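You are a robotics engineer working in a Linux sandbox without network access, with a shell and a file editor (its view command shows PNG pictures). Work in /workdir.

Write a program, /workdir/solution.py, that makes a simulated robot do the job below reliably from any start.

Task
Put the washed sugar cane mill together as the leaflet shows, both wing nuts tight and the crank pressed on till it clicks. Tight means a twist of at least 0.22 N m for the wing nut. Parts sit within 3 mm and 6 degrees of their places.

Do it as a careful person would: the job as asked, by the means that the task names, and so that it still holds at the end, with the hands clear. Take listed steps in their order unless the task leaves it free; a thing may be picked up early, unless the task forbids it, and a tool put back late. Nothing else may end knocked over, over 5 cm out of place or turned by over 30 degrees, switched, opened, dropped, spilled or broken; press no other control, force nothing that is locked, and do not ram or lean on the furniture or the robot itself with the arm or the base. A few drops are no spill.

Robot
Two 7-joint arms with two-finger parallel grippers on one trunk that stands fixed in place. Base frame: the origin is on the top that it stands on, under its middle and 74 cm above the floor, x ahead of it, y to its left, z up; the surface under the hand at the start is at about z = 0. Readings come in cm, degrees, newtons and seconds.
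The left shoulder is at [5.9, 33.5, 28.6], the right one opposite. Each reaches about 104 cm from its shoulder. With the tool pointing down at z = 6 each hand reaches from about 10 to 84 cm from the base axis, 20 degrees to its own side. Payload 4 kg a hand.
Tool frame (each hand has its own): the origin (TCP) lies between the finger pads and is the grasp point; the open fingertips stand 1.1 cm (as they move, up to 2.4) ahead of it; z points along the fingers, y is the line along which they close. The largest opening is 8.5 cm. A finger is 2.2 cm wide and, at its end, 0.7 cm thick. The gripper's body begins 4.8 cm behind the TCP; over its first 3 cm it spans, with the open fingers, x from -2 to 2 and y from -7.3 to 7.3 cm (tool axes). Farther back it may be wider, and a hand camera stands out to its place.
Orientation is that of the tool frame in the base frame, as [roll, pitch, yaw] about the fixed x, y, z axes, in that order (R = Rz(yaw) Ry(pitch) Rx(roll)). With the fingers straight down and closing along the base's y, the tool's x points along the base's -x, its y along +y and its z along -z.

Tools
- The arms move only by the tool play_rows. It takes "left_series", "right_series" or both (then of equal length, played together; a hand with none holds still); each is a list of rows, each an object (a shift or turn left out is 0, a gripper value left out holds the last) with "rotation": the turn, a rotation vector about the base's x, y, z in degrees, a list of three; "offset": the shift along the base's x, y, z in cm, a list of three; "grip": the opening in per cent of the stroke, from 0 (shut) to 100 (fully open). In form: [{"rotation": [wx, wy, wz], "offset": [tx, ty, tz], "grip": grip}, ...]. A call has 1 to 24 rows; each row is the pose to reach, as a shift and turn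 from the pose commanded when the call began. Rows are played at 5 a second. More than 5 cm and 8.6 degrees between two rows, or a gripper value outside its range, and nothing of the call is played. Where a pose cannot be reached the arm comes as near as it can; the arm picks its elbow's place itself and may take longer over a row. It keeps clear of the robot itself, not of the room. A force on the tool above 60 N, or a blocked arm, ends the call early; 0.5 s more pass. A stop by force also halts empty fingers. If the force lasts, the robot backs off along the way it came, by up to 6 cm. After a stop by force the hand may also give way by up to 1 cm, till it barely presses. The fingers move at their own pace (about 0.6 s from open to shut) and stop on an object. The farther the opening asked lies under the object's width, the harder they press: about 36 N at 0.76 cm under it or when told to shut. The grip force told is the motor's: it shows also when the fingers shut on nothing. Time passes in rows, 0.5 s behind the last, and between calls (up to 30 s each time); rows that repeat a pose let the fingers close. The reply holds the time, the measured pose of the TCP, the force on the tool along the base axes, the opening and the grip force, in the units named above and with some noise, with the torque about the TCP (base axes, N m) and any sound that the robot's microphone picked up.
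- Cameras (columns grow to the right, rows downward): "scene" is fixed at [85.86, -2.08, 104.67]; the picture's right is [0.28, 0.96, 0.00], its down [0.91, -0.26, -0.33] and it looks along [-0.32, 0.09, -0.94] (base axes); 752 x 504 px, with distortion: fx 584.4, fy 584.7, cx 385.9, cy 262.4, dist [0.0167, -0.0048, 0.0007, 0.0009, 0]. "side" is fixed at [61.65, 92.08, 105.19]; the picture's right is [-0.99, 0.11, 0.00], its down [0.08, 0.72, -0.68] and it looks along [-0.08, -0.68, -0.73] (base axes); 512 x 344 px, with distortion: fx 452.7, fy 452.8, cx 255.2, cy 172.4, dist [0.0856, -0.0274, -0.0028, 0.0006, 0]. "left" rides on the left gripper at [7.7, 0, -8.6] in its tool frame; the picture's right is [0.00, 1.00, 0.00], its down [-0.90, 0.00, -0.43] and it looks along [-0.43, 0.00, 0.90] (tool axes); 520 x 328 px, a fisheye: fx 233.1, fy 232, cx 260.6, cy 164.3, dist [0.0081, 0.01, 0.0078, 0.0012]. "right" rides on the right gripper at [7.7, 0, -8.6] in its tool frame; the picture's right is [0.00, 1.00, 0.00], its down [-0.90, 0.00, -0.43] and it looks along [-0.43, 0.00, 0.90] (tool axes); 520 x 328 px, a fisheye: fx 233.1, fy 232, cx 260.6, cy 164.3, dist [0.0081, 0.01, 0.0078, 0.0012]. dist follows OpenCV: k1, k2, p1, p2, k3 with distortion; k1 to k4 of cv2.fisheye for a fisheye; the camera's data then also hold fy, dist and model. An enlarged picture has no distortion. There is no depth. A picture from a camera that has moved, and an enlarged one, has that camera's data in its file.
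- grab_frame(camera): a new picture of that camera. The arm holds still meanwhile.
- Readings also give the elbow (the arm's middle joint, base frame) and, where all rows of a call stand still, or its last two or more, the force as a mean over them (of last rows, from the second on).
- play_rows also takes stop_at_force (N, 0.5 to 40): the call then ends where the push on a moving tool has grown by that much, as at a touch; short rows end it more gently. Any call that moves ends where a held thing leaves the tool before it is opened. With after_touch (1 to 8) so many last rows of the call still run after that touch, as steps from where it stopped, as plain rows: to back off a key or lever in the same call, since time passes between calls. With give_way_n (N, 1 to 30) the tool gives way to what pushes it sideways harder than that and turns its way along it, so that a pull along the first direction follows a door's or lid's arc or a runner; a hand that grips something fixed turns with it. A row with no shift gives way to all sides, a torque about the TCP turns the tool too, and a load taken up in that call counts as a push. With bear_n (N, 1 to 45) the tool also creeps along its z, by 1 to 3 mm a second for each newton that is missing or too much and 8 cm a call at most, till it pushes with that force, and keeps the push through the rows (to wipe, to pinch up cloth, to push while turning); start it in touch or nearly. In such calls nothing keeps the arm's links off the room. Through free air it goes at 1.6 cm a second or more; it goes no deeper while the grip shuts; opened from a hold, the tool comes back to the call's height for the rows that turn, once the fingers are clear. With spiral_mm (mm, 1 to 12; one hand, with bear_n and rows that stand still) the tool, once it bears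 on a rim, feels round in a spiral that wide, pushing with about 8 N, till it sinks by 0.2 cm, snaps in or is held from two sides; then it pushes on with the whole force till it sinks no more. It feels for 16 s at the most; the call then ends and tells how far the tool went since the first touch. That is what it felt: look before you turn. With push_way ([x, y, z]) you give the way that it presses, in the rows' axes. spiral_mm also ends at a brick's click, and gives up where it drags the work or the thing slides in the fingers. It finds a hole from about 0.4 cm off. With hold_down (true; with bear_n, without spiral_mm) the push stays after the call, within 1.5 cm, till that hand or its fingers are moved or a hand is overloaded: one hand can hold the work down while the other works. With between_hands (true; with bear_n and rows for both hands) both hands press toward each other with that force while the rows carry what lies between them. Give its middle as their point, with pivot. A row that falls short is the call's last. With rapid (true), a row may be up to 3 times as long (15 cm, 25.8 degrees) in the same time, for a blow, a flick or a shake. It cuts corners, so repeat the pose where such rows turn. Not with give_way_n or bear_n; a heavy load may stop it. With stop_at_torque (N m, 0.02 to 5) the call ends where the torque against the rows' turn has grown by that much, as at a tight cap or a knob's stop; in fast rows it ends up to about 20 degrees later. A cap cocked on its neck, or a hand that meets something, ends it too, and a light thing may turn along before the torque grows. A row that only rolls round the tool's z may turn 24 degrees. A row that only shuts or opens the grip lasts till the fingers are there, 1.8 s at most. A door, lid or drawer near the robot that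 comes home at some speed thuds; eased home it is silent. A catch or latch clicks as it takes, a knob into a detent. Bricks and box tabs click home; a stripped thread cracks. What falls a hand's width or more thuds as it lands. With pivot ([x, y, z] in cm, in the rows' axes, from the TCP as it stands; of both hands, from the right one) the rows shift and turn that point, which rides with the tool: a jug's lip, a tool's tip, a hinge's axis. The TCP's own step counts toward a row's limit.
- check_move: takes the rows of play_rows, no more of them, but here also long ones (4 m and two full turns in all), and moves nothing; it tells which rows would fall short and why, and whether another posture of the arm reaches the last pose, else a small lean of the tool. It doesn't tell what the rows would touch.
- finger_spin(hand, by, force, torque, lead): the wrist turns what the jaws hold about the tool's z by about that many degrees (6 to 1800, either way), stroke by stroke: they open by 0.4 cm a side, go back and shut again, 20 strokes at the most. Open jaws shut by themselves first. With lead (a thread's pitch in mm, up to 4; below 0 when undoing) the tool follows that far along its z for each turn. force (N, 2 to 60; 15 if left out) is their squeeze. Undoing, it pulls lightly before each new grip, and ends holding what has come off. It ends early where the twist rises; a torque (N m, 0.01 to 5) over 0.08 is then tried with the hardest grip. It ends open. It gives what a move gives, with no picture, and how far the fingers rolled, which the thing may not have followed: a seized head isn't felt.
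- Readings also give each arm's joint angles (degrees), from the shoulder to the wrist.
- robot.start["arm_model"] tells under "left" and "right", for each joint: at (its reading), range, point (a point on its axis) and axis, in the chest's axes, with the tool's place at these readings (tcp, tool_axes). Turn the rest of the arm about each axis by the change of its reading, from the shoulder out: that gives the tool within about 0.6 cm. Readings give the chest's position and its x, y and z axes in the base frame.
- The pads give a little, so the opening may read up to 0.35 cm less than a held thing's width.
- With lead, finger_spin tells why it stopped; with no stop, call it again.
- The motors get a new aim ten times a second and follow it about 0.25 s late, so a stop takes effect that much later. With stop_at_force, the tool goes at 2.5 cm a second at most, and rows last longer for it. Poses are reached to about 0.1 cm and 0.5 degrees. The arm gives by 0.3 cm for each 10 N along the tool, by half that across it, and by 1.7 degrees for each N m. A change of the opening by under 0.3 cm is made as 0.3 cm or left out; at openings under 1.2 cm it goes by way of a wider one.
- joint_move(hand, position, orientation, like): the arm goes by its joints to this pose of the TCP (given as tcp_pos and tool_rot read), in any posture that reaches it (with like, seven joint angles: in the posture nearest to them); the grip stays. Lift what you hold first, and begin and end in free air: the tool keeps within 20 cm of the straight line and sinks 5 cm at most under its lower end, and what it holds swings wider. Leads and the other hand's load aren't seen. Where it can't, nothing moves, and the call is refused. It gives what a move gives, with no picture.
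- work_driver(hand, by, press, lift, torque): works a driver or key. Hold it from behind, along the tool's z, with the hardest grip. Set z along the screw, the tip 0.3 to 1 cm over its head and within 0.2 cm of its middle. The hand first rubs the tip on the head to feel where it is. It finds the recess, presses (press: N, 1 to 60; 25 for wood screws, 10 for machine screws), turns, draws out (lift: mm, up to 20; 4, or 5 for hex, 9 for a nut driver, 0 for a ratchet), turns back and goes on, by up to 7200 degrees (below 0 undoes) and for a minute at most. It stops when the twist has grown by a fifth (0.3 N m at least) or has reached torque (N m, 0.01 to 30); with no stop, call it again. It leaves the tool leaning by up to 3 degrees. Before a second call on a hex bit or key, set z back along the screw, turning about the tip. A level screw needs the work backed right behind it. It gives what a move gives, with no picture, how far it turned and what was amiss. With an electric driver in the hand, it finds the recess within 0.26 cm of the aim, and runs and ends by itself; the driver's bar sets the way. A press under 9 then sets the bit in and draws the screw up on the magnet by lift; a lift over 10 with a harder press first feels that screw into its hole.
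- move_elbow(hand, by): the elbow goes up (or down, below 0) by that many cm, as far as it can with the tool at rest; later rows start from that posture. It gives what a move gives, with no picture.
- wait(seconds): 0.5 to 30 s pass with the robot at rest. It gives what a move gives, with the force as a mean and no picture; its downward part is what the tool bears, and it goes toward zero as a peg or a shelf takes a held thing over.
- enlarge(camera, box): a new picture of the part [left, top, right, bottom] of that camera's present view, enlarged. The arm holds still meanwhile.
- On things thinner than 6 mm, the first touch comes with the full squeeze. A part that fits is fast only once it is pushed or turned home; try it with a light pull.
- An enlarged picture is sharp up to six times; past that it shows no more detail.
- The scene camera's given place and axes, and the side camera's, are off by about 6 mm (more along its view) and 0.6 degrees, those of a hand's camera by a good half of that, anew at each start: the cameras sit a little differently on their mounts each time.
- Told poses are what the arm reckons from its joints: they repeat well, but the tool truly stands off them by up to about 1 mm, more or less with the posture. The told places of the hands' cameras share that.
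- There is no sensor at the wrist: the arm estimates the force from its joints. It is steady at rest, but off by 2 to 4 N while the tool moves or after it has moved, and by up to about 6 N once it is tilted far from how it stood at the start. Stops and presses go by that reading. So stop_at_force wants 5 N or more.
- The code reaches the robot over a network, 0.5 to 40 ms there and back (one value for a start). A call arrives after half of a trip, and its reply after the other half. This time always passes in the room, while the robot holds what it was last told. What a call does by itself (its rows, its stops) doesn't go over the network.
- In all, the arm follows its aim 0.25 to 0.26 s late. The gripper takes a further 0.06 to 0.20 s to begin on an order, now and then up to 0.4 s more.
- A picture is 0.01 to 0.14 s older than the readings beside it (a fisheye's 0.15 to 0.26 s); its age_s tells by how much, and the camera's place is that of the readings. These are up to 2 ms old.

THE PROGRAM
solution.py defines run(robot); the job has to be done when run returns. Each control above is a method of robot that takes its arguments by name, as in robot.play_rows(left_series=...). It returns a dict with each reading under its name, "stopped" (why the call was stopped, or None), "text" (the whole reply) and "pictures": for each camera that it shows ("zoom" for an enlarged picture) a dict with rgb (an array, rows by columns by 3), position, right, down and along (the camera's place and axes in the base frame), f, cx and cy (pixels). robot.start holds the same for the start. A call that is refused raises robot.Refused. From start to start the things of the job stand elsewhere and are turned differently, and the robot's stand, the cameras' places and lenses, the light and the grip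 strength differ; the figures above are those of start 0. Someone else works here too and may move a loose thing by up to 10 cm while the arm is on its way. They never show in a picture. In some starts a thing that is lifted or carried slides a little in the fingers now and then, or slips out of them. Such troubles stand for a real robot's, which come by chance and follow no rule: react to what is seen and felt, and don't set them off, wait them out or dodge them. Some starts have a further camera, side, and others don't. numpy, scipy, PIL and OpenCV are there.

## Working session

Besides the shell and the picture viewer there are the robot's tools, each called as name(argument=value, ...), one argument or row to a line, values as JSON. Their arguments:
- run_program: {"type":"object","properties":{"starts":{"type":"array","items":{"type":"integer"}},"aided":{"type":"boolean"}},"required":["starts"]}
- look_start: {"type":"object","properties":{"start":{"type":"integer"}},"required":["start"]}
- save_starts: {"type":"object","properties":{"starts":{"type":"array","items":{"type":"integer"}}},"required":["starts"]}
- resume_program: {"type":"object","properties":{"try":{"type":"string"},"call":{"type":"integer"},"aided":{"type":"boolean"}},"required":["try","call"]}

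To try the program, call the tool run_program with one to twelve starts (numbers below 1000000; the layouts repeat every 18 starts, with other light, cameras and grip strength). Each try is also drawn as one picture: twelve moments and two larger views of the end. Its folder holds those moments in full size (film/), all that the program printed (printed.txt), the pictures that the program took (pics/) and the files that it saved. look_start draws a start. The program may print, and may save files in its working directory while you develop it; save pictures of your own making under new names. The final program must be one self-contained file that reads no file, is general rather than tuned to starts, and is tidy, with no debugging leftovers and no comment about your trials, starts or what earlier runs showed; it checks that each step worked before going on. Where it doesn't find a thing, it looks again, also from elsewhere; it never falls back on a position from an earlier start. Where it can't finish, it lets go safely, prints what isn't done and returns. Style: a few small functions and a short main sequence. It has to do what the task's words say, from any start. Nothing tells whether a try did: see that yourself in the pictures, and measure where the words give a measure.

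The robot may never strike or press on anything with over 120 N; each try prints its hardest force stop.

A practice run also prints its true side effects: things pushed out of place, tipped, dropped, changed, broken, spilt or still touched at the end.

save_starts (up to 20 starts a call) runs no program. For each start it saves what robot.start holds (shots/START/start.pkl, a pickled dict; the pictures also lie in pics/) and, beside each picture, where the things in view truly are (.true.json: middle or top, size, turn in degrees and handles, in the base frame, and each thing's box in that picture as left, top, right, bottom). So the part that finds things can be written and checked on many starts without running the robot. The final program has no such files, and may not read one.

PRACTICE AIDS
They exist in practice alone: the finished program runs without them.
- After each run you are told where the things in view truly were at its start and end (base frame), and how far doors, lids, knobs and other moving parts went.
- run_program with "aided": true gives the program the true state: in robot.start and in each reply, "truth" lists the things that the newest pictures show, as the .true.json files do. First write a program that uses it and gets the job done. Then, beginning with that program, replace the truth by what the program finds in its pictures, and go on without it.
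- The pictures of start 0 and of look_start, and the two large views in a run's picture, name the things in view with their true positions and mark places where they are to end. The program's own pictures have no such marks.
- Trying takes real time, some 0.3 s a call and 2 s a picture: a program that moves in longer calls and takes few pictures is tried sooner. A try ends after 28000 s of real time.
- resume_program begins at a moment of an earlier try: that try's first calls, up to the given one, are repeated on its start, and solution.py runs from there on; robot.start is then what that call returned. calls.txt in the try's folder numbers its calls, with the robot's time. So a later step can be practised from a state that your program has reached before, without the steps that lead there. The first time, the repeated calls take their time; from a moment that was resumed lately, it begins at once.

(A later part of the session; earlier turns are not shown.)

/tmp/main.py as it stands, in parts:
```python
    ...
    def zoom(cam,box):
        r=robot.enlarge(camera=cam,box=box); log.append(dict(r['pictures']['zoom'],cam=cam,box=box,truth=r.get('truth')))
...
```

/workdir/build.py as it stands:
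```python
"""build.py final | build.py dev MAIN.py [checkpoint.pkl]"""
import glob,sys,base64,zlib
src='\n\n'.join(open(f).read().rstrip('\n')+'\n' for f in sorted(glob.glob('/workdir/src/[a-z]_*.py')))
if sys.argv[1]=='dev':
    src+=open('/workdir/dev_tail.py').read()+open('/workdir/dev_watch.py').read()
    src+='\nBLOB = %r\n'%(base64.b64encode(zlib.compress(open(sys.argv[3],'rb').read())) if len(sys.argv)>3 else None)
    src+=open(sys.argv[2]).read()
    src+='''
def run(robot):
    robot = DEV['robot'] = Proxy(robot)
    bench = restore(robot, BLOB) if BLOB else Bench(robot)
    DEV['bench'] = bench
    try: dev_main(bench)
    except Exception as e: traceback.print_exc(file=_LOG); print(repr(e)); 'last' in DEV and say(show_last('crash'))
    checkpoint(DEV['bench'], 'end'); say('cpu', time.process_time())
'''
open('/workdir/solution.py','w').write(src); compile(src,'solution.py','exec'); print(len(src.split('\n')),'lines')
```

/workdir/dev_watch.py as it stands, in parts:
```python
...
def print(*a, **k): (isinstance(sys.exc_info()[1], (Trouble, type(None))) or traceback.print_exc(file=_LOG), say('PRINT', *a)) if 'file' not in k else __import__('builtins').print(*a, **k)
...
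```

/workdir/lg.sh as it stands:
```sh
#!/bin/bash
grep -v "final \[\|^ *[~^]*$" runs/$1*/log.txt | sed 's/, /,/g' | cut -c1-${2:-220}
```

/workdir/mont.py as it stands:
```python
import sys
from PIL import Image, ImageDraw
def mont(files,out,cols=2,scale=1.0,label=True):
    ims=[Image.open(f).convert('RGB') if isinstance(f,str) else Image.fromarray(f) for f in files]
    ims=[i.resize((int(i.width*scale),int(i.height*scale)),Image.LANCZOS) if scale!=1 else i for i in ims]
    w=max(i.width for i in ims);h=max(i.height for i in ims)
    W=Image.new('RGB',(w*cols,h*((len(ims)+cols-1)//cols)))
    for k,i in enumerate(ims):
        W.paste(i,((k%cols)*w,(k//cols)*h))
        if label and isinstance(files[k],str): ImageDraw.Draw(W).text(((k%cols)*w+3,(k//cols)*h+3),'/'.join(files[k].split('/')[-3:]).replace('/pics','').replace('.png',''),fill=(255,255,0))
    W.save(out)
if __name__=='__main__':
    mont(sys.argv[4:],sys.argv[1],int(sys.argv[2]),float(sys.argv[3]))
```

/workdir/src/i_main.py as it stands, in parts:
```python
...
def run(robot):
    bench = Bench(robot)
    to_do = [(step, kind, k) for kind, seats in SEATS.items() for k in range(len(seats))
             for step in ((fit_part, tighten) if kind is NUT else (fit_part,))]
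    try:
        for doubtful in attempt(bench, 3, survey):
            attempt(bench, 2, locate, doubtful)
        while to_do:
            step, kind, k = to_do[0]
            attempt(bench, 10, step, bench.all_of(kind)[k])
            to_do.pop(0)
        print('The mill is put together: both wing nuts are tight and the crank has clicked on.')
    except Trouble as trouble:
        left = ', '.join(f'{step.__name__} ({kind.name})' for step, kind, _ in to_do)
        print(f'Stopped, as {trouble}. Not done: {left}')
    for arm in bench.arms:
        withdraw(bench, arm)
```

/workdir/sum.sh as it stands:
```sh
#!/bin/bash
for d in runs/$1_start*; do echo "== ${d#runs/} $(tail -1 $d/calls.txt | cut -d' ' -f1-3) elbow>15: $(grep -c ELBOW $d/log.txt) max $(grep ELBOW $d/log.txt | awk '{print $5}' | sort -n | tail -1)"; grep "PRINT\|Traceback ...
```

```bash
cd /workdir; grep -h "top plate does not go in" runs/0[3-5]*/log.txt -l | tr '\n' ' '; echo; ./lg.sh 051_start130 170 | awk -F'[][ ]' '$2>=325 && $2<=385' | grep -v "genexpr\|move_elbow" | head -30;  ./lg.sh 058_start141 170 | awk -F'[][ ]' '$2>=640 && $2<=760' | grep -v "genexpr\|move_elbow" | head -40
```

```text
runs/040_start75/log.txt runs/042_start75/log.txt runs/046_start75/log.txt 
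[331 668s] sightings top plate [(2.98,0.89),(2.98,0.88),(1.8,0.35),(1.79,0.4),(1.5,0.32),(1.29,0.28)] err [0.09,0.0,0.2] yaw 137.6/137.0 tilt 5.4/4 (call 331)
[331 671s] plan top plate right grip 0 final True pick [13.0,32.0,130.0,-17.0,17.0,72.0] put [31.0,34.0,90.0,-0.0,56.0,-72.0] [48.62,-7.55,13.03]
[337 677s]    grasp ['top plate'] moved [-0.04,0.03,-0.03,-0.1,-0.2,0.1] share 0.82 fig 77 err [0.04,0.0,0.01] yaw 137.5/137.0 tilt 4.9/4 (call 337)
[340 680s]    shut to 5.61 [-1.1,0.4,1.3]
[342 681s]    held top plate moved [0.0,-0.0,-0.1] [0.08,-0.02,0.01] fig 78 toolerr [-0.02,-0.03,-0.07] bias 0.04 err [-0.09,-0.04,0.07] yaw -42.6/137.0 tilt 4.8/4 (call 
[343 682s]     play_rows stopped in row 4 (right hand): the held thing left the tool; the commanded pose is now the measured one
[343 682s] SLIDE top plate [-0.4,0.16,2.97] down in tool [-0.1,0.0,1.0] at [39.0,-28.0,7.0] 137.0 4 lift
[343 682s] taken top plate width 2.83 force 2.8 [-0.3,0.7,-2.2] in hand [0.08,-0.02,0.01,0.0,-0.0,-0.1]
[344 686s] PRINT fit_part: the top plate has left the fingers
[349 690s] sightings top plate [] 
[354 698s] sightings top plate [(2.94,0.8),(2.89,0.78),(2.63,0.68),(1.79,0.34),(1.75,0.39),(1.45,0.33)] err [0.06,0.11,0.33] yaw 135.9/137.0 tilt 3.0/4 (call 341)
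[359 705s] sightings top plate [(3.03,0.9),(3.03,0.9),(1.71,0.31),(1.51,0.27),(1.47,0.33),(1.24,0.27)] err [-0.03,0.02,0.16] yaw 137.1/137.0 tilt 5.1/4 (call 341)
[359 706s] plan top plate right grip 2 final True pick [4.0,34.0,123.0,9.0,29.0,39.0] put [38.0,38.0,85.0,-12.0,63.0,-59.0] [48.62,-7.55,13.03]
[364 712s]    grasp ['top plate'] moved [-0.01,0.01,-0.02,0.3,-0.2,-0.0] share 0.91 fig 82 err [-0.05,0.02,0.01] yaw 137.0/137.0 tilt 4.6/4 (call 341)
[367 714s]    shut to 5.61 [-0.8,-0.9,0.4]
[369 716s]    held top plate moved [-0.1,0.3,-0.0] [0.02,-0.02,-0.0] fig 83 toolerr [0.04,-0.01,0.0] bias 0.04 err [0.0,-0.02,-0.01] yaw -42.9/137.0 tilt 4.3/4 (call 369)
[370 717s] taken top plate width 5.61 force 39.1 [-1.1,-0.6,-7.0] in hand [0.01,-0.02,-0.0,-0.1,0.3,-0.0]
[375 726s]    see_frame ['frame'] moved [-0.07,0.02,0.01,-0.0,0.0,-0.0] share 0.85 fig 84 
[375 727s]    held top plate moved [-0.0,-0.0,0.0] [-0.0,0.0,0.01] fig 85 toolerr [0.06,0.02,-0.02] bias 0.04 err [0.0,0.06,0.0] yaw 102.9/-77.0 tilt 0.3/0 (call 375)
[378 730s]    see_frame ['frame'] moved [-0.04,0.0,0.01,0.0,0.0,-0.0] share 0.75 fig 86 
[378 731s]    held top plate moved [0.0,-0.0,0.0] [-0.0,-0.0,0.01] fig 87 toolerr [0.05,-0.07,-0.01] bias 0.04 err [-0.08,0.03,0.0] yaw 102.4/-78.0 tilt 0.3/0 (call 378)
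[380 733s] let go at [0.03,3.72,12.96,0.1,-0.1,0.2] z 12.97 force [-1.1,0.2,-1.0]
[384 736s]    seen_in ['top plate'] moved [0.05,-0.02,-0.03,0.1,-0.1,0.1] share 0.78 fig 88 err [-0.03,-0.06,0.03] yaw 102.8/-77.0 tilt 0.1/0 (call 384)
[384 736s] CHECKPOINT plate
[644 1607s] sighting wing nut 1 (2.55,0.83) err [0.04,-0.0,-0.02] yaw 98.8/-82.0 tilt 179.5/180 (call 644)
[644 1659s] plan wing nut right grip 12 final False pick [24.0,37.0,118.0,-0.0,24.0,-90.0] put [100.0,178.0,0.0,-172.0,179.0,-108.0] [0.0,0.0,-1000.0]
[651 1674s]    grasp ['wing nut'] moved [0.01,-0.03,-0.07,0.2,0.4,-0.1] share 0.82 fig 123 err [0.04,-0.03,-0.16] yaw 98.8/-82.0 tilt 179.7/180 (call 651)
[653 1676s]     play_rows stopped in row 2 (right hand): FORCE
[654 1676s]    shut to 1.44 [0.3,0.7,1.6]
[655 1677s] taken wing nut width 1.44 force 37.6 [-2.2,-1.0,-2.1] in hand [-0.0,-0.0,0.0,0.0,0.0,0.0]
[656 1685s]     play_rows stopped in row 13 (right hand): the held thing left the tool; the commanded pose is now the measured one
[656 1685s] PRINT fit_part: the wing nut has left the fingers
[661 1691s] sighting wing nut 1 (2.43,0.78) err [0.04,0.1,-0.01] yaw -148.9/-149.0 tilt 179.2/180 (call 661)
[661 1786s] plan wing nut right grip 12 final False pick [14.0,46.0,93.0,0.0,41.0,-2.0] put [101.0,178.0,0.0,-171.0,177.0,103.0] [0.0,0.0,-1000.0]
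[666 1800s]    grasp ['wing nut'] moved [-0.06,-0.01,-0.09,0.1,0.7,-0.1] share 0.76 fig 127 err [-0.02,0.09,-0.08] yaw -149.0/-149.0 tilt 179.7/180 (call 666)
[669 1803s]    shut to 1.44 [-2.6,-2.0,2.6]
[670 1804s] taken wing nut width 1.44 force 38.4 [0.4,-0.7,-1.6] in hand [-0.0,0.0,0.0,0.0,-0.0,0.0]
[674 1813s] let go at [-25.61,13.64,3.01,-166.9,-65.3,1.3] z 3.03 force [0.7,0.2,-1.0]
[681 1819s] sighting wing nut 1 (2.26,0.71) err [0.04,0.03,-0.04] yaw -157.4/-157.0 tilt 179.5/180 (call 674)
[681 1868s] plan wing nut left grip 12 final False pick [-40.0,73.0,37.0,-19.0,44.0,-142.0] put [-7.0,73.0,65.0,-32.0,95.0,156.0] [43.47,11.56,0.76]
[690 1884s]    grasp ['wing nut'] moved [-0.04,-0.14,-0.04,0.4,-0.2,-0.9] share 0.66 fig 131 err [-0.03,-0.03,-0.1] yaw -158.1/-157.0 tilt 179.6/180 (call 690)
[693 1887s]    shut to 0.0 [-0.4,-1.1,0.5]
[695 1888s] PRINT fit_part: the wing nut is not between the fingers
[704 1896s] sighting wing nut 1 (0.0,0.0) 
[709 1900s] sighting wing nut 1 (1.34,0.48) err [-0.07,0.98,0.61] yaw -99.3/11.0 tilt 49.1/120 (call 709)
[714 1904s] sighting wing nut 1 (2.26,0.7) err [0.01,0.12,-0.04] yaw 10.4/11.0 tilt 120.7/120 (call 714)
[714 1936s] plan wing nut left grip 12 final False pick [-47.0,76.0,29.0,-2.0,46.0,3.0] put [-24.0,76.0,51.0,-69.0,63.0,101.0] [60.06,-21.03,1.56]
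[722 1953s]    grasp ['wing nut'] moved [-0.0,-0.02,-0.07,-0.7,-0.4,-0.8] share 0.56 fig 135 err [-0.03,0.07,-0.12] yaw 10.6/11.0 tilt 120.5/120 (call 722)
[725 1955s]    shut to 0.0 [0.0,1.2,1.7]
[727 1956s] PRINT fit_part: the wing nut is not between the fingers
[735 1964s] sighting wing nut 1 (2.33,0.58) err [0.05,0.07,0.04] yaw -113.1/-112.0 tilt 89.2/90 (call 735)
[740 1976s] sighting wing nut 2 (2.72,0.73) err [0.04,0.03,0.11] yaw -111.9/-112.0 tilt 89.9/90 (call 740)
[740 1977s] plan wing nut right grip 99 final True pick [-0.0,55.0,71.0,0.0,54.0,-158.0] put [-27.0,72.0,64.0,59.0,78.0,-136.0] [66.94,-34.23,1.23]
[748 1986s]    grasp ['wing nut'] moved [-0.04,-0.01,-0.08,-0.7,-0.4,-0.1] share 0.74 fig 139 err [0.08,0.03,0.0] yaw -112.5/-112.0 tilt 89.8/90 (call 748)
[751 1988s]    shut to 3.52 [-2.3,-2.5,4.5]
[755 1992s] let go at [-30.14,18.95,1.29,30.4,-1.5,33.2] z 1.31 force [-3.9,-2.5,-0.9]
[757 1994s] stood up [-31.16,22.73,3.57,30.4,-1.5,33.1] F [-1.6,-2.3,-1.7] T [0.18,-0.34,-0.49] w 4.8 roll -134.0 elbow 4.0 1328.5
```

```bash
cd /workdir; ./sum.sh 046 100 8 | grep -A9 start75; sed -i 's/attempt(bench, 10, step/attempt(bench, 12, step/' src/i_main.py; grep -n '.\{121,\}' src/*.py; python3 build.py final; python3 -c "import solution"; rm -rf old/src_059; cp -r src old/src_059
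```

```text
== 046_start75 842 1205.1 s elbow>15: 1 max 15.1
[327] DROP mill ([45.0,-8.6,14.1],13)
[332] NOT SITTING top plate
[337] on mill top plate True False err [0.05,0.04,0.01] yaw 169.7/170.0 tilt 12.5/13 (call 337)
[404] DROP mill ([45.3,-7.5,14.6],27)
[410] NOT SITTING top plate
[415] on mill top plate True False err [0.03,0.04,0.02] yaw 161.7/-18.0 tilt 26.5/27 (call 415)
[427] fit_part: the top plate has left the fingers
[432] NOT SITTING top plate
1950 lines
```

run_program(
  starts=[148,149,150,151,152,153,154,155,156,157],
)

```text
start 148: the program ran to its end; ended at 1181 s after 746 calls; force stops 0; side effects: none; picture: runs/059_start148/film.png
truly, at the start (base frame, cm): blue mill frame middle [52.2, -6.7, 7.6], turned 103.0 degrees; juice pan middle [50.5, -40.3, 1.9], turned 90.0 degrees; sieve plate middle [58.0, -27.0, 2.9], turned 90.0 degrees; grooved lower roller middle [47.5, 25.5, 2.8], turned 179.0 degrees; fluted drive roller middle [40.0, 26.9, 2.8], turned -180.0 degrees; brass bearing block middle [54.3, -46.8, 1.6], turned 79.0 degrees; brass bearing block middle [52.3, -24.7, 2.4], turned 112.0 degrees; blue top plate middle [38.9, -28.2, 1.6], turned 137.0 degrees; wing nut middle [55.3, 31.5, 1.6], turned -87.0 degrees; wing nut middle [56.9, 41.3, 0.8], turned 154.0 degrees; mill crank middle [59.1, 22.3, 2.1], turned 180.0 degrees; long dark parts board middle [51.0, 26.5, 0.8], turned 90.0 degrees; cane mill leaflet middle [19.2, -6.0, 13.3], turned 91.0 degrees; wide dark parts board middle [50.5, -32.5, 0.9], turned 90.0 degrees
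truly, at the end (base frame, cm): blue mill frame middle [52.2, -6.7, 7.6], turned 102.0 degrees; juice pan middle [52.5, -6.7, 2.5], turned 103.0 degrees; sieve plate middle [55.9, -5.9, 3.9], turned 103.0 degrees; grooved lower roller middle [48.6, -7.6, 6.4], turned 13.0 degrees; fluted drive roller middle [48.3, -6.2, 10.6], turned 13.0 degrees; brass bearing block middle [47.5, -2.4, 8.5], turned 102.0 degrees; brass bearing block middle [49.7, -12.6, 8.5], turned 103.0 degrees; blue top plate middle [48.6, -7.5, 12.6], turned -77.0 degrees; wing nut middle [49.3, -2.0, 14.9], turned -78.0 degrees; wing nut middle [47.8, -13.0, 14.9], turned 95.0 degrees; mill crank middle [46.4, 4.0, 6.8], turned 12.0 degrees
fit_part: the juice pan is not between the fingers
fit_part: the wing nut has left the fingers
The mill is put together: both wing nuts are tight and the crank has clicked on.

start 149: the program ran to its end; ended at 1271 s after 780 calls; force stops 0; side effects: none; picture: runs/059_start149/film.png
truly, at the start (base frame, cm): blue mill frame middle [49.2, 6.8, 7.6], turned 99.0 degrees; juice pan middle [50.5, -30.3, 1.9], turned 90.0 degrees; sieve plate middle [58.0, -17.0, 2.9], turned 90.0 degrees; grooved lower roller middle [50.3, 33.4, 2.8], turned -178.0 degrees; fluted drive roller middle [42.7, 34.5, 2.8], turned -177.0 degrees; brass bearing block middle [51.3, -39.9, 1.6], turned 97.0 degrees; brass bearing block middle [53.8, -7.2, 1.6], turned -30.0 degrees; blue top plate middle [46.5, -16.3, 2.0], turned 179.0 degrees; wing nut middle [58.5, 38.1, 1.6], turned -99.0 degrees; wing nut middle [55.2, 50.3, 0.8], turned -94.0 degrees; mill crank middle [62.0, 30.7, 2.1], turned -177.0 degrees; long dark parts board middle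 [53.7, 34.5, 0.8], turned 93.0 degrees; cane mill leaflet middle [19.5, -1.0, 13.3], turned 79.0 degrees; wide dark parts board middle [50.5, -22.5, 0.9], turned 90.0 degrees
truly, at the end (base frame, cm): blue mill frame middle [49.2, 6.8, 7.6], turned 99.0 degrees; juice pan middle [49.5, 6.8, 2.5], turned 100.0 degrees; sieve plate middle [52.9, 7.4, 3.9], turned 99.0 degrees; grooved lower roller middle [45.4, 6.2, 6.4], turned -170.0 degrees; fluted drive roller middle [45.3, 7.4, 10.6], turned 9.0 degrees; brass bearing block middle [46.3, 1.0, 8.5], turned 100.0 degrees; brass bearing block middle [44.6, 11.3, 8.5], turned -81.0 degrees; blue top plate middle [45.5, 6.1, 12.6], turned -80.0 degrees; wing nut middle [44.4, 0.7, 14.9], turned -91.0 degrees; wing nut middle [46.5, 11.6, 14.9], turned 99.0 degrees; mill crank middle [43.9, 17.7, 6.8], turned 9.0 degrees
fit_part: the wing nut has left the fingers
The mill is put together: both wing nuts are tight and the crank has clicked on.

start 150: the program ran to its end; ended at 1286 s after 785 calls; force stops 0; side effects: none; picture: runs/059_start150/film.png
truly, at the start (base frame, cm): blue mill frame middle [45.8, -4.3, 7.6], turned 127.0 degrees; juice pan middle [74.7, -26.6, 1.9], turned -41.0 degrees; sieve plate middle [67.2, -13.4, 2.9], turned 135.0 degrees; grooved lower roller middle [23.2, 13.5, 2.8], turned -140.0 degrees; fluted drive roller middle [16.6, 9.7, 2.8], turned -139.0 degrees; brass bearing block middle [73.5, -15.8, 2.4], turned -170.0 degrees; brass bearing block middle [62.6, -17.2, 2.4], turned 19.0 degrees; blue top plate middle [56.8, -27.5, 1.6], turned 49.0 degrees; wing nut middle [23.3, 24.8, 1.9], turned 131.0 degrees; wing nut middle [22.1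, 37.0, 0.8], turned -22.0 degrees; mill crank middle [34.1, 18.6, 2.1], turned -139.0 degrees; cane mill leaflet middle [21.0, -21.6, 13.3], turned 128.0 degrees; long dark parts board middle [25.2, 16.5, 0.8], turned 131.0 degrees; wide dark parts board middle [65.8, -22.6, 0.9], turned 135.0 degrees
truly, at the end (base frame, cm): blue mill frame middle [45.8, -4.3, 7.6], turned 127.0 degrees; juice pan middle [46.0, -4.2, 2.5], turned 127.0 degrees; sieve plate middle [48.8, -2.0, 3.9], turned 127.0 degrees; grooved lower roller middle [42.7, -6.5, 6.4], turned -143.0 degrees; fluted drive roller middle [42.0, -5.5, 10.6], turned 37.0 degrees; brass bearing block middle [45.9, -10.7, 8.5], turned -53.0 degrees; brass bearing block middle [39.6, -2.3, 8.5], turned 127.0 degrees; blue top plate middle [42.9, -6.5, 12.6], turned -53.0 degrees; wing nut middle [44.3, -11.8, 14.9], turned -17.0 degrees; wing nut middle [41.2, -1.2, 14.9], turned -79.0 degrees; mill crank middle [36.1, 3.1, 6.8], turned 36.0 degrees
fit_part: the bearing block is not between the fingers
The mill is put together: both wing nuts are tight and the crank has clicked on.

start 151: the program ran to its end; ended at 3226 s after 1459 calls; force stops 0; side effects: none; picture: runs/059_start151/film.png
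truly, at the start (base frame, cm): blue mill frame middle [51.3, -4.7, 7.6], turned 73.0 degrees; juice pan middle [51.0, -47.6, 1.7], turned -5.0 degrees; sieve plate middle [59.3, -27.2, 2.9], turned 90.0 degrees; grooved lower roller middle [48.4, 24.1, 2.8], turned -178.0 degrees; fluted drive roller middle [40.9, 25.1, 2.8], turned -177.0 degrees; brass bearing block middle [54.5, -33.7, 2.4], turned -123.0 degrees; brass bearing block middle [54.9, -21.2, 2.4], turned 27.0 degrees; blue top plate middle [44.3, -27.1, 2.0], turned 90.0 degrees; wing nut middle [60.9, 30.4, 1.6], turned 84.0 degrees; wing nut middle [59.5, 41.0, 0.8], turned -48.0 degrees; mill crank middle [60.1, 21.5, 2.1], turned -177.0 degrees; long dark parts board middle [51.9, 25.2, 0.8], turned 93.0 degrees; cane mill leaflet middle [21.5, -6.2, 13.3], turned 93.0 degrees; wide dark parts board middle [51.8, -32.7, 0.9], turned 90.0 degrees
truly, at the end (base frame, cm): blue mill frame middle [51.3, -4.7, 7.6], turned 73.0 degrees; juice pan middle [52.2, -4.9, 2.8], turned 73.0 degrees; sieve plate middle [52.5, -5.0, 2.3], turned 73.0 degrees; grooved lower roller middle [48.4, 24.1, 2.8], turned -178.0 degrees; fluted drive roller middle [40.9, 25.1, 2.8], turned -177.0 degrees; brass bearing block middle [54.5, -33.7, 2.4], turned -123.0 degrees; brass bearing block middle [54.9, -21.2, 2.4], turned 27.0 degrees; blue top plate middle [44.3, -27.1, 2.0], turned 90.0 degrees; wing nut middle [60.9, 30.4, 1.6], turned 84.0 degrees; wing nut middle [59.5, 41.0, 0.8], turned -48.0 degrees; mill crank middle [60.1, 21.5, 2.1], turned -177.0 degrees
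fit_part: the sieve has moved
fit_part: the sieve is not to be seen
fit_part: the sieve is not to be seen
fit_part: the sieve is not to be seen
fit_part: the sieve is not to be seen
fit_part: the sieve is not to be seen
fit_part: the sieve is not to be seen
fit_part: the sieve is not between the fingers
fit_part: the sieve is not to be seen
fit_part: no hand has a grip for the sieve
fit_part: the sieve has moved
fit_part: the sieve has moved
Stopped, as fit_part has failed 12 times. Not done: fit_part (sieve), fit_part (lower roller), fit_part (bearing block), fit_part (bearing block), fit_part (drive roller), fit_part (top plate), fit_part (wing nut), tighten (wing nut), fit_part (wing nut), tighten (wing nut), fit_part (crank)

start 152: the program ran to its end; ended at 1297 s after 803 calls; force stops 0; side effects: none; picture: runs/059_start152/film.png
truly, at the start (base frame, cm): blue mill frame middle [46.7, 9.8, 7.6], turned 97.0 degrees; juice pan middle [44.1, -35.0, 1.7], turned 147.0 degrees; sieve plate middle [53.3, -12.8, 2.9], turned 96.0 degrees; grooved lower roller middle [42.6, 42.4, 2.8], turned 174.0 degrees; fluted drive roller middle [35.2, 44.1, 2.8], turned 175.0 degrees; brass bearing block middle [46.4, -19.4, 2.4], turned 18.0 degrees; brass bearing block middle [46.7, -3.5, 1.6], turned 118.0 degrees; blue top plate middle [38.3, -14.2, 2.0], turned 96.0 degrees; wing nut middle [48.5, 49.3, 1.5], turned -55.0 degrees; wing nut middle [55.5, 53.9, 1.5], turned -34.0 degrees; mill crank middle [54.0, 38.7, 2.1], turned 178.0 degrees; cane mill leaflet middle [15.7, -0.9, 13.3], turned 90.0 degrees; long dark parts board middle [46.2, 43.2, 0.8], turned 88.0 degrees; wide dark parts board middle [46.3, -19.0, 0.9], turned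 96.0 degrees
truly, at the end (base frame, cm): blue mill frame middle [46.7, 9.7, 7.6], turned 97.0 degrees; juice pan middle [46.9, 9.7, 2.5], turned 97.0 degrees; sieve plate middle [50.4, 10.2, 3.9], turned 97.0 degrees; grooved lower roller middle [43.0, 9.1, 6.4], turned 7.0 degrees; fluted drive roller middle [42.9, 10.5, 10.6], turned 7.0 degrees; brass bearing block middle [42.3, 14.4, 8.5], turned -83.0 degrees; brass bearing block middle [43.6, 4.0, 8.5], turned 97.0 degrees; blue top plate middle [42.9, 9.2, 12.6], turned 97.0 degrees; wing nut middle [41.7, 3.8, 14.9], turned 102.0 degrees; wing nut middle [44.2, 14.6, 14.9], turned 109.0 degrees; mill crank middle [41.9, 20.8, 6.8], turned 7.0 degrees
fit_part: something is in the way
The mill is put together: both wing nuts are tight and the crank has clicked on.

start 153: the program ran to its end; ended at 1421 s after 810 calls; force stops 0; side effects: none; picture: runs/059_start153/film.png
truly, at the start (base frame, cm): blue mill frame middle [45.4, -4.1, 7.6], turned 140.0 degrees; juice pan middle [73.1, -33.7, 1.9], turned 169.0 degrees; sieve plate middle [69.0, -14.1, 2.9], turned 135.0 degrees; grooved lower roller middle [26.2, 15.8, 2.8], turned -121.0 degrees; fluted drive roller middle [21.4, 9.8, 2.8], turned -120.0 degrees; brass bearing block middle [66.6, -21.5, 2.4], turned 135.0 degrees; brass bearing block middle [53.9, -12.3, 1.6], turned -48.0 degrees; blue top plate middle [54.7, -26.1, 2.0], turned -41.0 degrees; wing nut middle [24.2, 26.9, 1.6], turned -99.0 degrees; wing nut middle [28.1, 30.9, 1.6], turned 122.0 degrees; mill crank middle [34.4, 24.5, 2.1], turned -118.0 degrees; cane mill leaflet middle [23.6, -24.8, 13.3], turned 134.0 degrees; long dark parts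 board middle [26.9, 19.4, 0.8], turned 152.0 degrees; wide dark parts board middle [67.7, -23.3, 0.9], turned 135.0 degrees
truly, at the end (base frame, cm): blue mill frame middle [45.4, -4.2, 7.6], turned 140.0 degrees; juice pan middle [45.5, -3.9, 2.5], turned 140.0 degrees; sieve plate middle [47.8, -1.3, 3.9], turned 140.0 degrees; grooved lower roller middle [43.1, -7.1, 6.4], turned -130.0 degrees; fluted drive roller middle [42.0, -6.2, 10.6], turned 50.0 degrees; brass bearing block middle [47.0, -10.4, 8.5], turned 140.0 degrees; brass bearing block middle [39.1, -3.7, 8.5], turned -40.0 degrees; blue top plate middle [43.0, -7.1, 12.6], turned -40.0 degrees; wing nut middle [45.7, -11.9, 14.9], turned 170.0 degrees; wing nut middle [40.3, -2.2, 14.9], turned -177.0 degrees; mill crank middle [34.3, 0.8, 6.8], turned 49.0 degrees
truly, parts that move: brown carton left bottom flap turns from 90 (shut) to 0 (open) degrees: 0 at the start, 0 to 0 on the way, 0 at the end; brown carton left wall turns from 90 (shut) to 0 (open) degrees: 2 at the start, 2 to 2 on the way, 2 at the end; brown carton left top flap turns from 90 (shut) to 0 (open) degrees: 0 at the start, 0 to 0 on the way, 0 at the end
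fit_part: something is in the way
The mill is put together: both wing nuts are tight and the crank has clicked on.

start 154: the program ran to its end; ended at 1325 s after 803 calls; force stops 0; side effects: none; picture: runs/059_start154/film.png
truly, at the start (base frame, cm): blue mill frame middle [47.8, -3.9, 7.6], turned 126.0 degrees; juice pan middle [80.3, -25.0, 1.9], turned -141.0 degrees; sieve plate middle [67.2, -13.4, 2.9], turned 135.0 degrees; grooved lower roller middle [24.9, 14.1, 2.8], turned -134.0 degrees; fluted drive roller middle [18.8, 9.6, 2.8], turned -133.0 degrees; brass bearing block middle [65.9, -21.3, 2.4], turned 80.0 degrees; brass bearing block middle [61.5, -5.1, 0.9], turned -49.0 degrees; blue top plate middle [53.2, -24.4, 1.6], turned 17.0 degrees; wing nut middle [29.0, 24.5, 1.6], turned 179.0 degrees; wing nut middle [21.3, 35.8, 0.8], turned -38.0 degrees; mill crank middle [35.1, 20.4, 2.1], turned -133.0 degrees; cane mill leaflet middle [26.2, -26.6, 13.3], turned 133.0 degrees; wide dark parts board middle [65.8, -22.6, 0.9], turned 135.0 degrees; long dark parts board middle [26.6, 17.3, 0.8], turned 137.0 degrees
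truly, at the end (base frame, cm): blue mill frame middle [47.8, -4.0, 7.6], turned 126.0 degrees; juice pan middle [48.0, -3.8, 2.5], turned 126.0 degrees; sieve plate middle [50.8, -1.9, 3.9], turned 126.0 degrees; grooved lower roller middle [44.8, -6.3, 6.4], turned -144.0 degrees; fluted drive roller middle [44.0, -5.1, 10.6], turned 36.0 degrees; brass bearing block middle [41.8, -2.0, 8.5], turned 126.0 degrees; brass bearing block middle [47.8, -10.4, 8.5], turned 126.0 degrees; blue top plate middle [44.8, -6.3, 12.6], turned -54.0 degrees; wing nut middle [43.3, -0.9, 14.9], turned -178.0 degrees; wing nut middle [46.3, -11.5, 14.9], turned 163.0 degrees; mill crank middle [38.2, 3.4, 6.8], turned 35.0 degrees
fit_part: the bearing block has left the fingers
fit_part: the bearing block has moved
The mill is put together: both wing nuts are tight and the crank has clicked on.

start 155: the program ran to its end; ended at 1389 s after 797 calls; force stops 0; side effects: none; picture: runs/059_start155/film.png
truly, at the start (base frame, cm): blue mill frame middle [44.8, -1.8, 7.6], turned 125.0 degrees; juice pan middle [74.5, -29.3, 1.9], turned -115.0 degrees; sieve plate middle [67.2, -13.4, 2.9], turned 135.0 degrees; grooved lower roller middle [26.2, 17.8, 2.8], turned -142.0 degrees; fluted drive roller middle [19.5, 14.2, 2.8], turned -141.0 degrees; brass bearing block middle [64.7, -20.8, 2.4], turned 135.0 degrees; brass bearing block middle [56.7, -9.6, 1.6], turned 169.0 degrees; blue top plate middle [56.6, -24.0, 2.0], turned 135.0 degrees; wing nut middle [25.2, 27.6, 1.6], turned 106.0 degrees; wing nut middle [22.3, 38.2, 0.8], turned -24.0 degrees; mill crank middle [37.2, 22.6, 2.1], turned -141.0 degrees; cane mill leaflet middle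 [26.5, -25.7, 13.3], turned 131.0 degrees; long dark parts board middle [28.3, 20.8, 0.8], turned 129.0 degrees
truly, at the end (base frame, cm): blue mill frame middle [44.8, -1.8, 7.6], turned 125.0 degrees; juice pan middle [45.0, -1.7, 2.5], turned 125.0 degrees; sieve plate middle [47.9, 0.3, 3.9], turned -55.0 degrees; grooved lower roller middle [41.8, -4.0, 6.4], turned 35.0 degrees; fluted drive roller middle [41.1, -2.9, 10.6], turned 35.0 degrees; brass bearing block middle [38.8, 0.3, 8.5], turned 125.0 degrees; brass bearing block middle [44.8, -8.3, 8.5], turned 125.0 degrees; blue top plate middle [41.8, -3.9, 12.6], turned -55.0 degrees; wing nut middle [43.2, -9.3, 14.9], turned 172.0 degrees; wing nut middle [40.4, 1.4, 14.9], turned -172.0 degrees; mill crank middle [35.4, 5.8, 6.8], turned 34.0 degrees
fit_part: something is in the way
The mill is put together: both wing nuts are tight and the crank has clicked on.

start 156: the program ran to its end; ended at 1251 s after 751 calls; force stops 0; side effects: none; picture: runs/059_start156/film.png
truly, at the start (base frame, cm): blue mill frame middle [49.6, -1.3, 7.6], turned 153.0 degrees; juice pan middle [80.3, -29.3, 1.7], turned -129.0 degrees; sieve plate middle [66.5, -11.7, 2.9], turned 139.0 degrees; grooved lower roller middle [22.6, 16.3, 2.8], turned -136.0 degrees; fluted drive roller middle [16.3, 12.0, 2.8], turned -135.0 degrees; brass bearing block middle [73.4, -16.6, 2.4], turned 47.0 degrees; brass bearing block middle [59.2, -14.7, 2.4], turned 139.0 degrees; blue top plate middle [59.7, -29.9, 1.6], turned 176.0 degrees; wing nut middle [28.7, 28.3, 1.6], turned 76.0 degrees; wing nut middle [23.7, 32.2, 1.6], turned -52.0 degrees; mill crank middle [33.1, 22.2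, 2.1], turned -135.0 degrees; cane mill leaflet middle [27.9, -27.5, 13.3], turned 129.0 degrees; wide dark parts board middle [65.7, -21.0, 0.9], turned 139.0 degrees; long dark parts board middle [24.4, 19.5, 0.8], turned 135.0 degrees
truly, at the end (base frame, cm): blue mill frame middle [49.6, -1.3, 7.6], turned 154.0 degrees; juice pan middle [49.7, -1.1, 2.5], turned 154.0 degrees; sieve plate middle [51.2, 2.1, 3.9], turned 154.0 degrees; grooved lower roller middle [48.0, -4.7, 6.4], turned -116.0 degrees; fluted drive roller middle [46.8, -4.0, 10.6], turned 64.0 degrees; brass bearing block middle [52.6, -6.9, 8.5], turned 154.0 degrees; brass bearing block middle [43.2, -2.3, 8.5], turned 154.0 degrees; blue top plate middle [47.9, -4.6, 12.6], turned 154.0 degrees; wing nut middle [51.8, -8.7, 14.9], turned -81.0 degrees; wing nut middle [44.1, -0.6, 14.9], turned -93.0 degrees; mill crank middle [37.6, 0.9, 6.8], turned 63.0 degrees
The mill is put together: both wing nuts are tight and the crank has clicked on.

start 157: the program ran to its end; ended at 1335 s after 805 calls; force stops 0; side effects: none; picture: runs/059_start157/film.png
truly, at the start (base frame, cm): blue mill frame middle [46.5, -3.4, 7.6], turned 110.0 degrees; juice pan middle [79.0, -22.4, 1.9], turned -22.0 degrees; sieve plate middle [66.6, -11.4, 2.9], turned 136.0 degrees; grooved lower roller middle [26.0, 17.1, 2.8], turned -144.0 degrees; fluted drive roller middle [19.2, 13.7, 2.8], turned -143.0 degrees; brass bearing block middle [69.2, -17.8, 2.4], turned 162.0 degrees; brass bearing block middle [63.0, -15.4, 2.4], turned 42.0 degrees; blue top plate middle [54.3, -23.4, 1.6], turned 72.0 degrees; wing nut middle [23.9, 27.4, 1.6], turned -138.0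 degrees; wing nut middle [21.3, 36.2, 0.8], turned 116.0 degrees; mill crank middle [37.2, 21.5, 2.1], turned -143.0 degrees; cane mill leaflet middle [23.4, -24.4, 13.3], turned 138.0 degrees; wide dark parts board middle [65.4, -20.6, 0.9], turned 136.0 degrees; long dark parts board middle [28.2, 20.0, 0.8], turned 127.0 degrees
truly, at the end (base frame, cm): blue mill frame middle [46.5, -3.4, 7.6], turned 110.0 degrees; juice pan middle [46.7, -3.4, 2.5], turned 110.0 degrees; sieve plate middle [50.0, -2.2, 3.9], turned -71.0 degrees; grooved lower roller middle [43.0, -4.8, 6.4], turned 20.0 degrees; fluted drive roller middle [42.5, -3.4, 10.6], turned 20.0 degrees; brass bearing block middle [44.7, -9.5, 8.5], turned 110.0 degrees; brass bearing block middle [41.2, 0.2, 8.5], turned 110.0 degrees; blue top plate middle [42.9, -4.6, 12.6], turned 110.0 degrees; wing nut middle [43.0, 0.9, 14.9], turned 99.0 degrees; wing nut middle [42.9, -10.2, 14.9], turned -102.0 degrees; mill crank middle [39.3, 6.5, 6.8], turned 19.0 degrees
The mill is put together: both wing nuts are tight and the crank has clicked on.
```

```bash
cd /workdir; cp solution.py old/solution_059.py; sed -n 70,260p runs/059_start151/calls.txt | awk '{printf "%s ", $0; if (NR%4==0) print ""}' | sed 's/play_rows/p/g; s/enlarge/E/g; s/ s / /g; s/move_elbow/me/g' | cut -c1-220
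```

```text
70 106.0 p 71 106.7 p 72 109.2 p 73 109.9 p 
74 111.0 wait 75 111.0 E 76 141.6 p 77 143.1 p 
78 143.8 p 79 144.8 wait 80 144.9 E 81 148.0 p 
82 149.5 p 83 150.2 p 84 151.2 wait 85 151.3 E 
86 152.6 p 87 155.0 p 88 156.1 p 89 157.1 wait 
90 157.1 E 91 158.6 p 92 163.8 p 93 164.9 p 
94 165.6 p 95 166.7 wait 96 166.7 E 97 168.4 p 
98 169.4 wait 99 169.4 E 100 170.9 p 101 176.0 p 
102 177.1 wait 103 177.1 E 104 178.6 p 105 179.7 p 
106 180.8 p 107 182.1 p 108 183.2 wait 109 183.2 E 
110 184.8 p 111 187.6 p 112 189.1 p 113 190.1 wait 
114 190.2 E 115 191.8 p 116 193.8 p 117 194.7 p 
118 195.7 wait 119 195.7 E 120 204.2 p 121 206.1 p 
122 206.8 p 123 207.6 p 124 208.6 wait 125 208.6 E 
126 210.2 p 127 212.5 p 128 213.7 p 129 214.7 wait 
130 214.7 E 131 216.1 p 132 218.6 p 133 219.3 p 
134 220.4 wait 135 220.4 E 136 223.4 p 137 224.4 wait 
138 224.4 E 139 225.8 p 140 227.5 p 141 229.1 p 
142 230.4 p 143 231.8 p 144 233.7 p 145 234.6 p 
146 235.3 p 147 236.4 wait 148 236.4 E 149 237.2 p 
150 238.9 p 151 239.7 p 152 240.7 wait 153 240.7 E 
154 252.0 p 155 254.4 p 156 255.9 p 157 256.6 p 
158 257.6 wait 159 257.6 E 160 259.5 p 161 261.8 p 
162 263.1 p 163 264.1 wait 164 264.1 E 165 267.7 p 
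166 269.0 p 167 269.8 p 168 270.8 wait 169 270.8 E 
170 274.0 p 171 275.0 wait 172 275.0 E 173 276.4 p 
174 278.2 p 175 279.1 p 176 280.4 p 177 281.8 p 
178 283.8 p 179 284.7 p 180 285.4 p 181 286.4 wait 
182 286.4 E 183 287.2 p 184 289.0 p 185 289.7 p 
186 290.7 wait 187 290.7 E 188 301.2 p 189 303.7 p 
190 305.1 p 191 305.8 p 192 306.8 wait 193 306.8 E 
194 308.4 p 195 310.8 p 196 311.7 p 197 312.7 wait 
198 312.7 E 199 316.4 p 200 317.6 p 201 318.4 p 
202 319.4 wait 203 319.4 E 204 322.5 p 205 323.6 wait 
206 323.6 E 207 324.9 p 208 326.7 p 209 328.0 p 
210 329.3 p 211 330.7 p 212 332.6 p 213 333.5 p 
214 334.2 p 215 335.2 wait 216 335.3 E 217 336.1 p 
218 337.9 p 219 338.6 p 220 339.7 wait 221 339.7 E 
222 351.0 p 223 353.2 p 224 354.7 p 225 355.4 p 
226 356.4 wait 227 356.5 E 228 358.6 p 229 360.5 p 
230 361.4 p 231 362.1 p 232 363.1 wait 233 363.1 E 
234 363.9 p 235 365.6 p 236 366.3 p 237 367.4 wait 
238 367.4 E 239 376.1 p 240 377.8 p 241 378.5 p 
242 379.5 wait 243 379.5 E 244 380.3 p 245 381.6 p 
246 382.3 p 247 383.4 wait 248 383.4 E 249 387.6 p 
250 388.3 p 251 388.3 E 252 388.4 E 253 388.4 E 
254 388.4 E 255 388.4 E 256 388.5 E 257 388.5 E 
258 388.6 E 259 388.6 E 260 391.4 p 
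```

View /workdir/runs/059_start151/film.png

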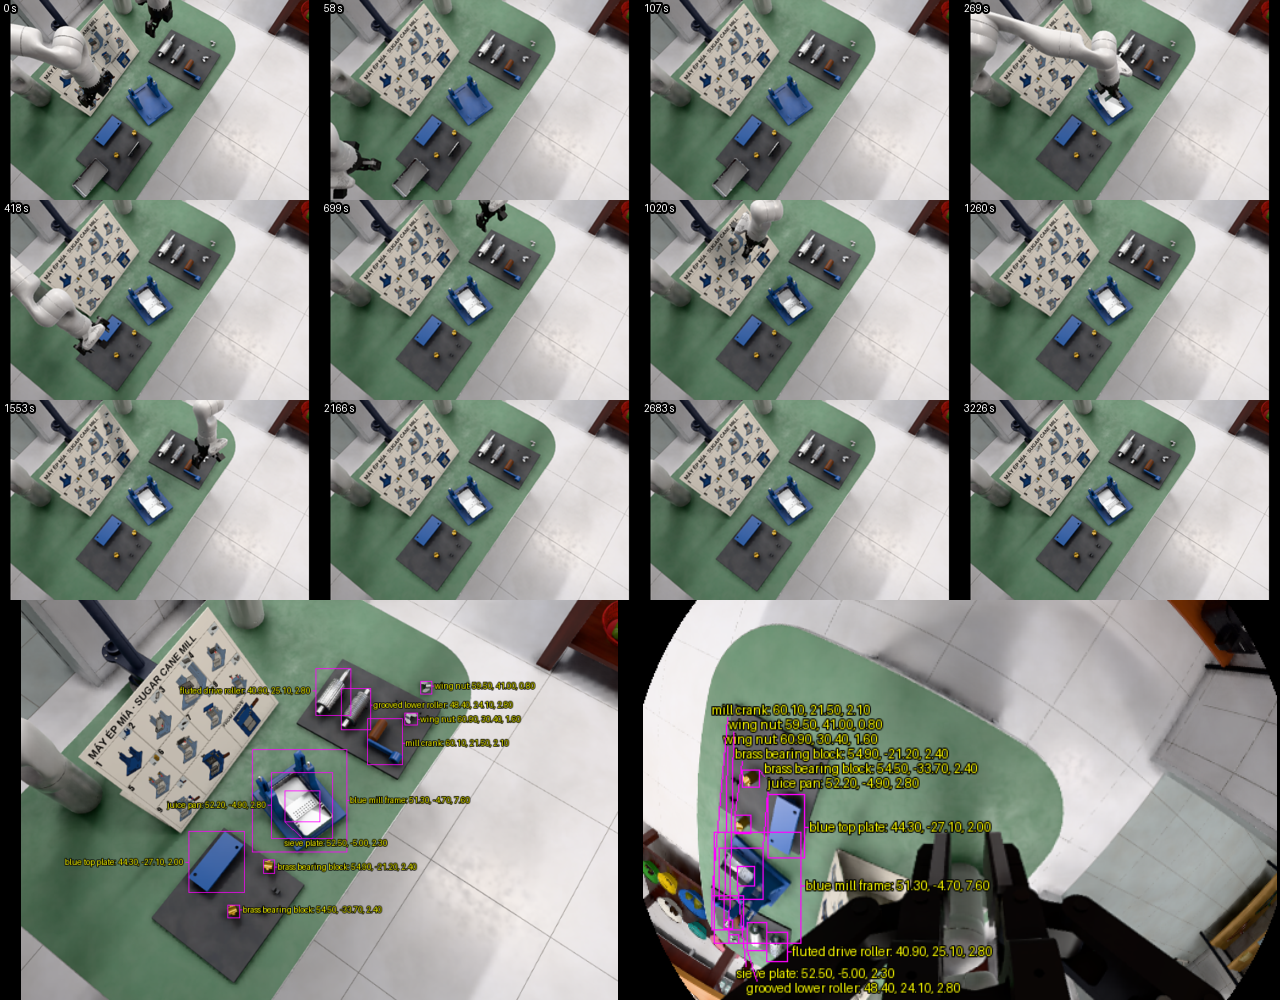

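```bash
cd /workdir; python3 - <<'EOF'
import glob,cv2,numpy as np
from mont import mont
fs=sorted(glob.glob('runs/059_start151/pics/*zoom.png'))
print(len(fs),[f.split('/')[-1][:3] for f in fs[18:60]])
ims=[]
for f in fs[20:44]:
    im=cv2.imread(f); im=cv2.resize(im,(320,320)); cv2.putText(im,f.split('/')[-1][:3],(5,20),0,0.7,(0,255,255),2); ims.append(im)
cv2.imwrite('/tmp/a.png',np.vstack([np.hstack(ims[i:i+6]) for i in range(0,24,6)]))
EOF
```

```text
293 ['083', '091', '097', '100', '101', '102', '103', '103', '104', '104', '105', '105', '106', '107', '108', '108', '108', '109', '109', '110', '111', '111', '112', '112', '113', '113', '113', '113', '113', '113', '113', '113', '113', '114', '114', '115', '115', '116', '116', '117', '118', '119']
```

View /tmp/a.png

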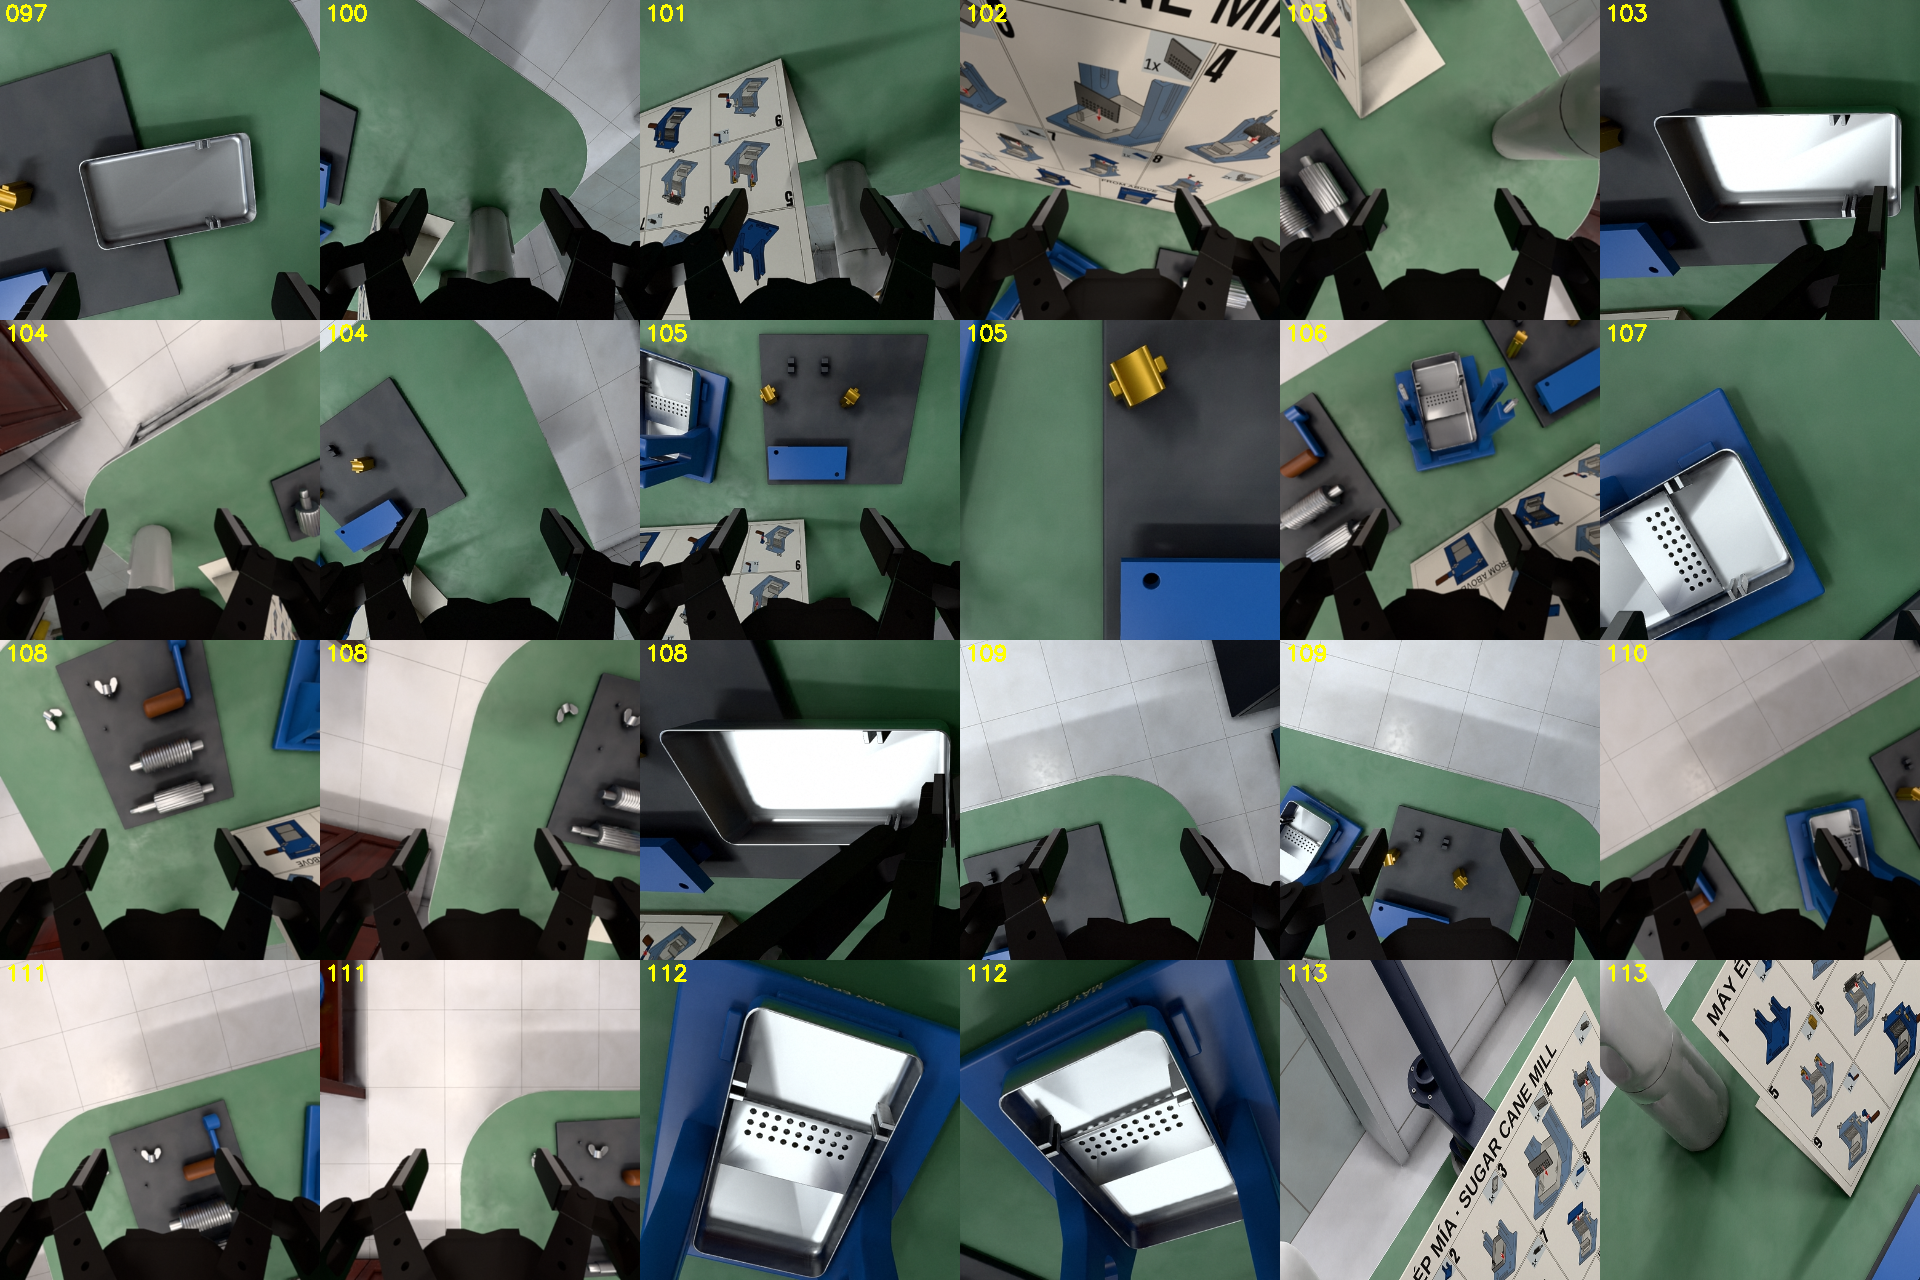

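```bash
cd /workdir; cat > sheet.py <<'EOF'
import glob,cv2,numpy as np,sys
run,a,b=sys.argv[1],int(sys.argv[2]),int(sys.argv[3]); S=int(sys.argv[4]) if len(sys.argv)>4 else 300; C=1800//S
fs=sorted((int(f.split('/')[-1].split('_')[0]),f) for f in glob.glob(f'runs/{run}/pics/*zoom.png'))
ims=[]
for n,f in fs:
    if a<=n<=b:
        im=cv2.resize(cv2.imread(f),(S,S),interpolation=cv2.INTER_AREA); cv2.putText(im,str(n),(5,20),0,0.7,(0,255,255),2); ims.append(im)
while len(ims)%C: ims.append(ims[0]*0)
cv2.imwrite('/tmp/a.png',np.vstack([np.hstack(ims[i:i+C]) for i in range(0,len(ims),C)])); print(len(ims))
EOF
python3 sheet.py 059_start151 110 250
```

```text
24
```

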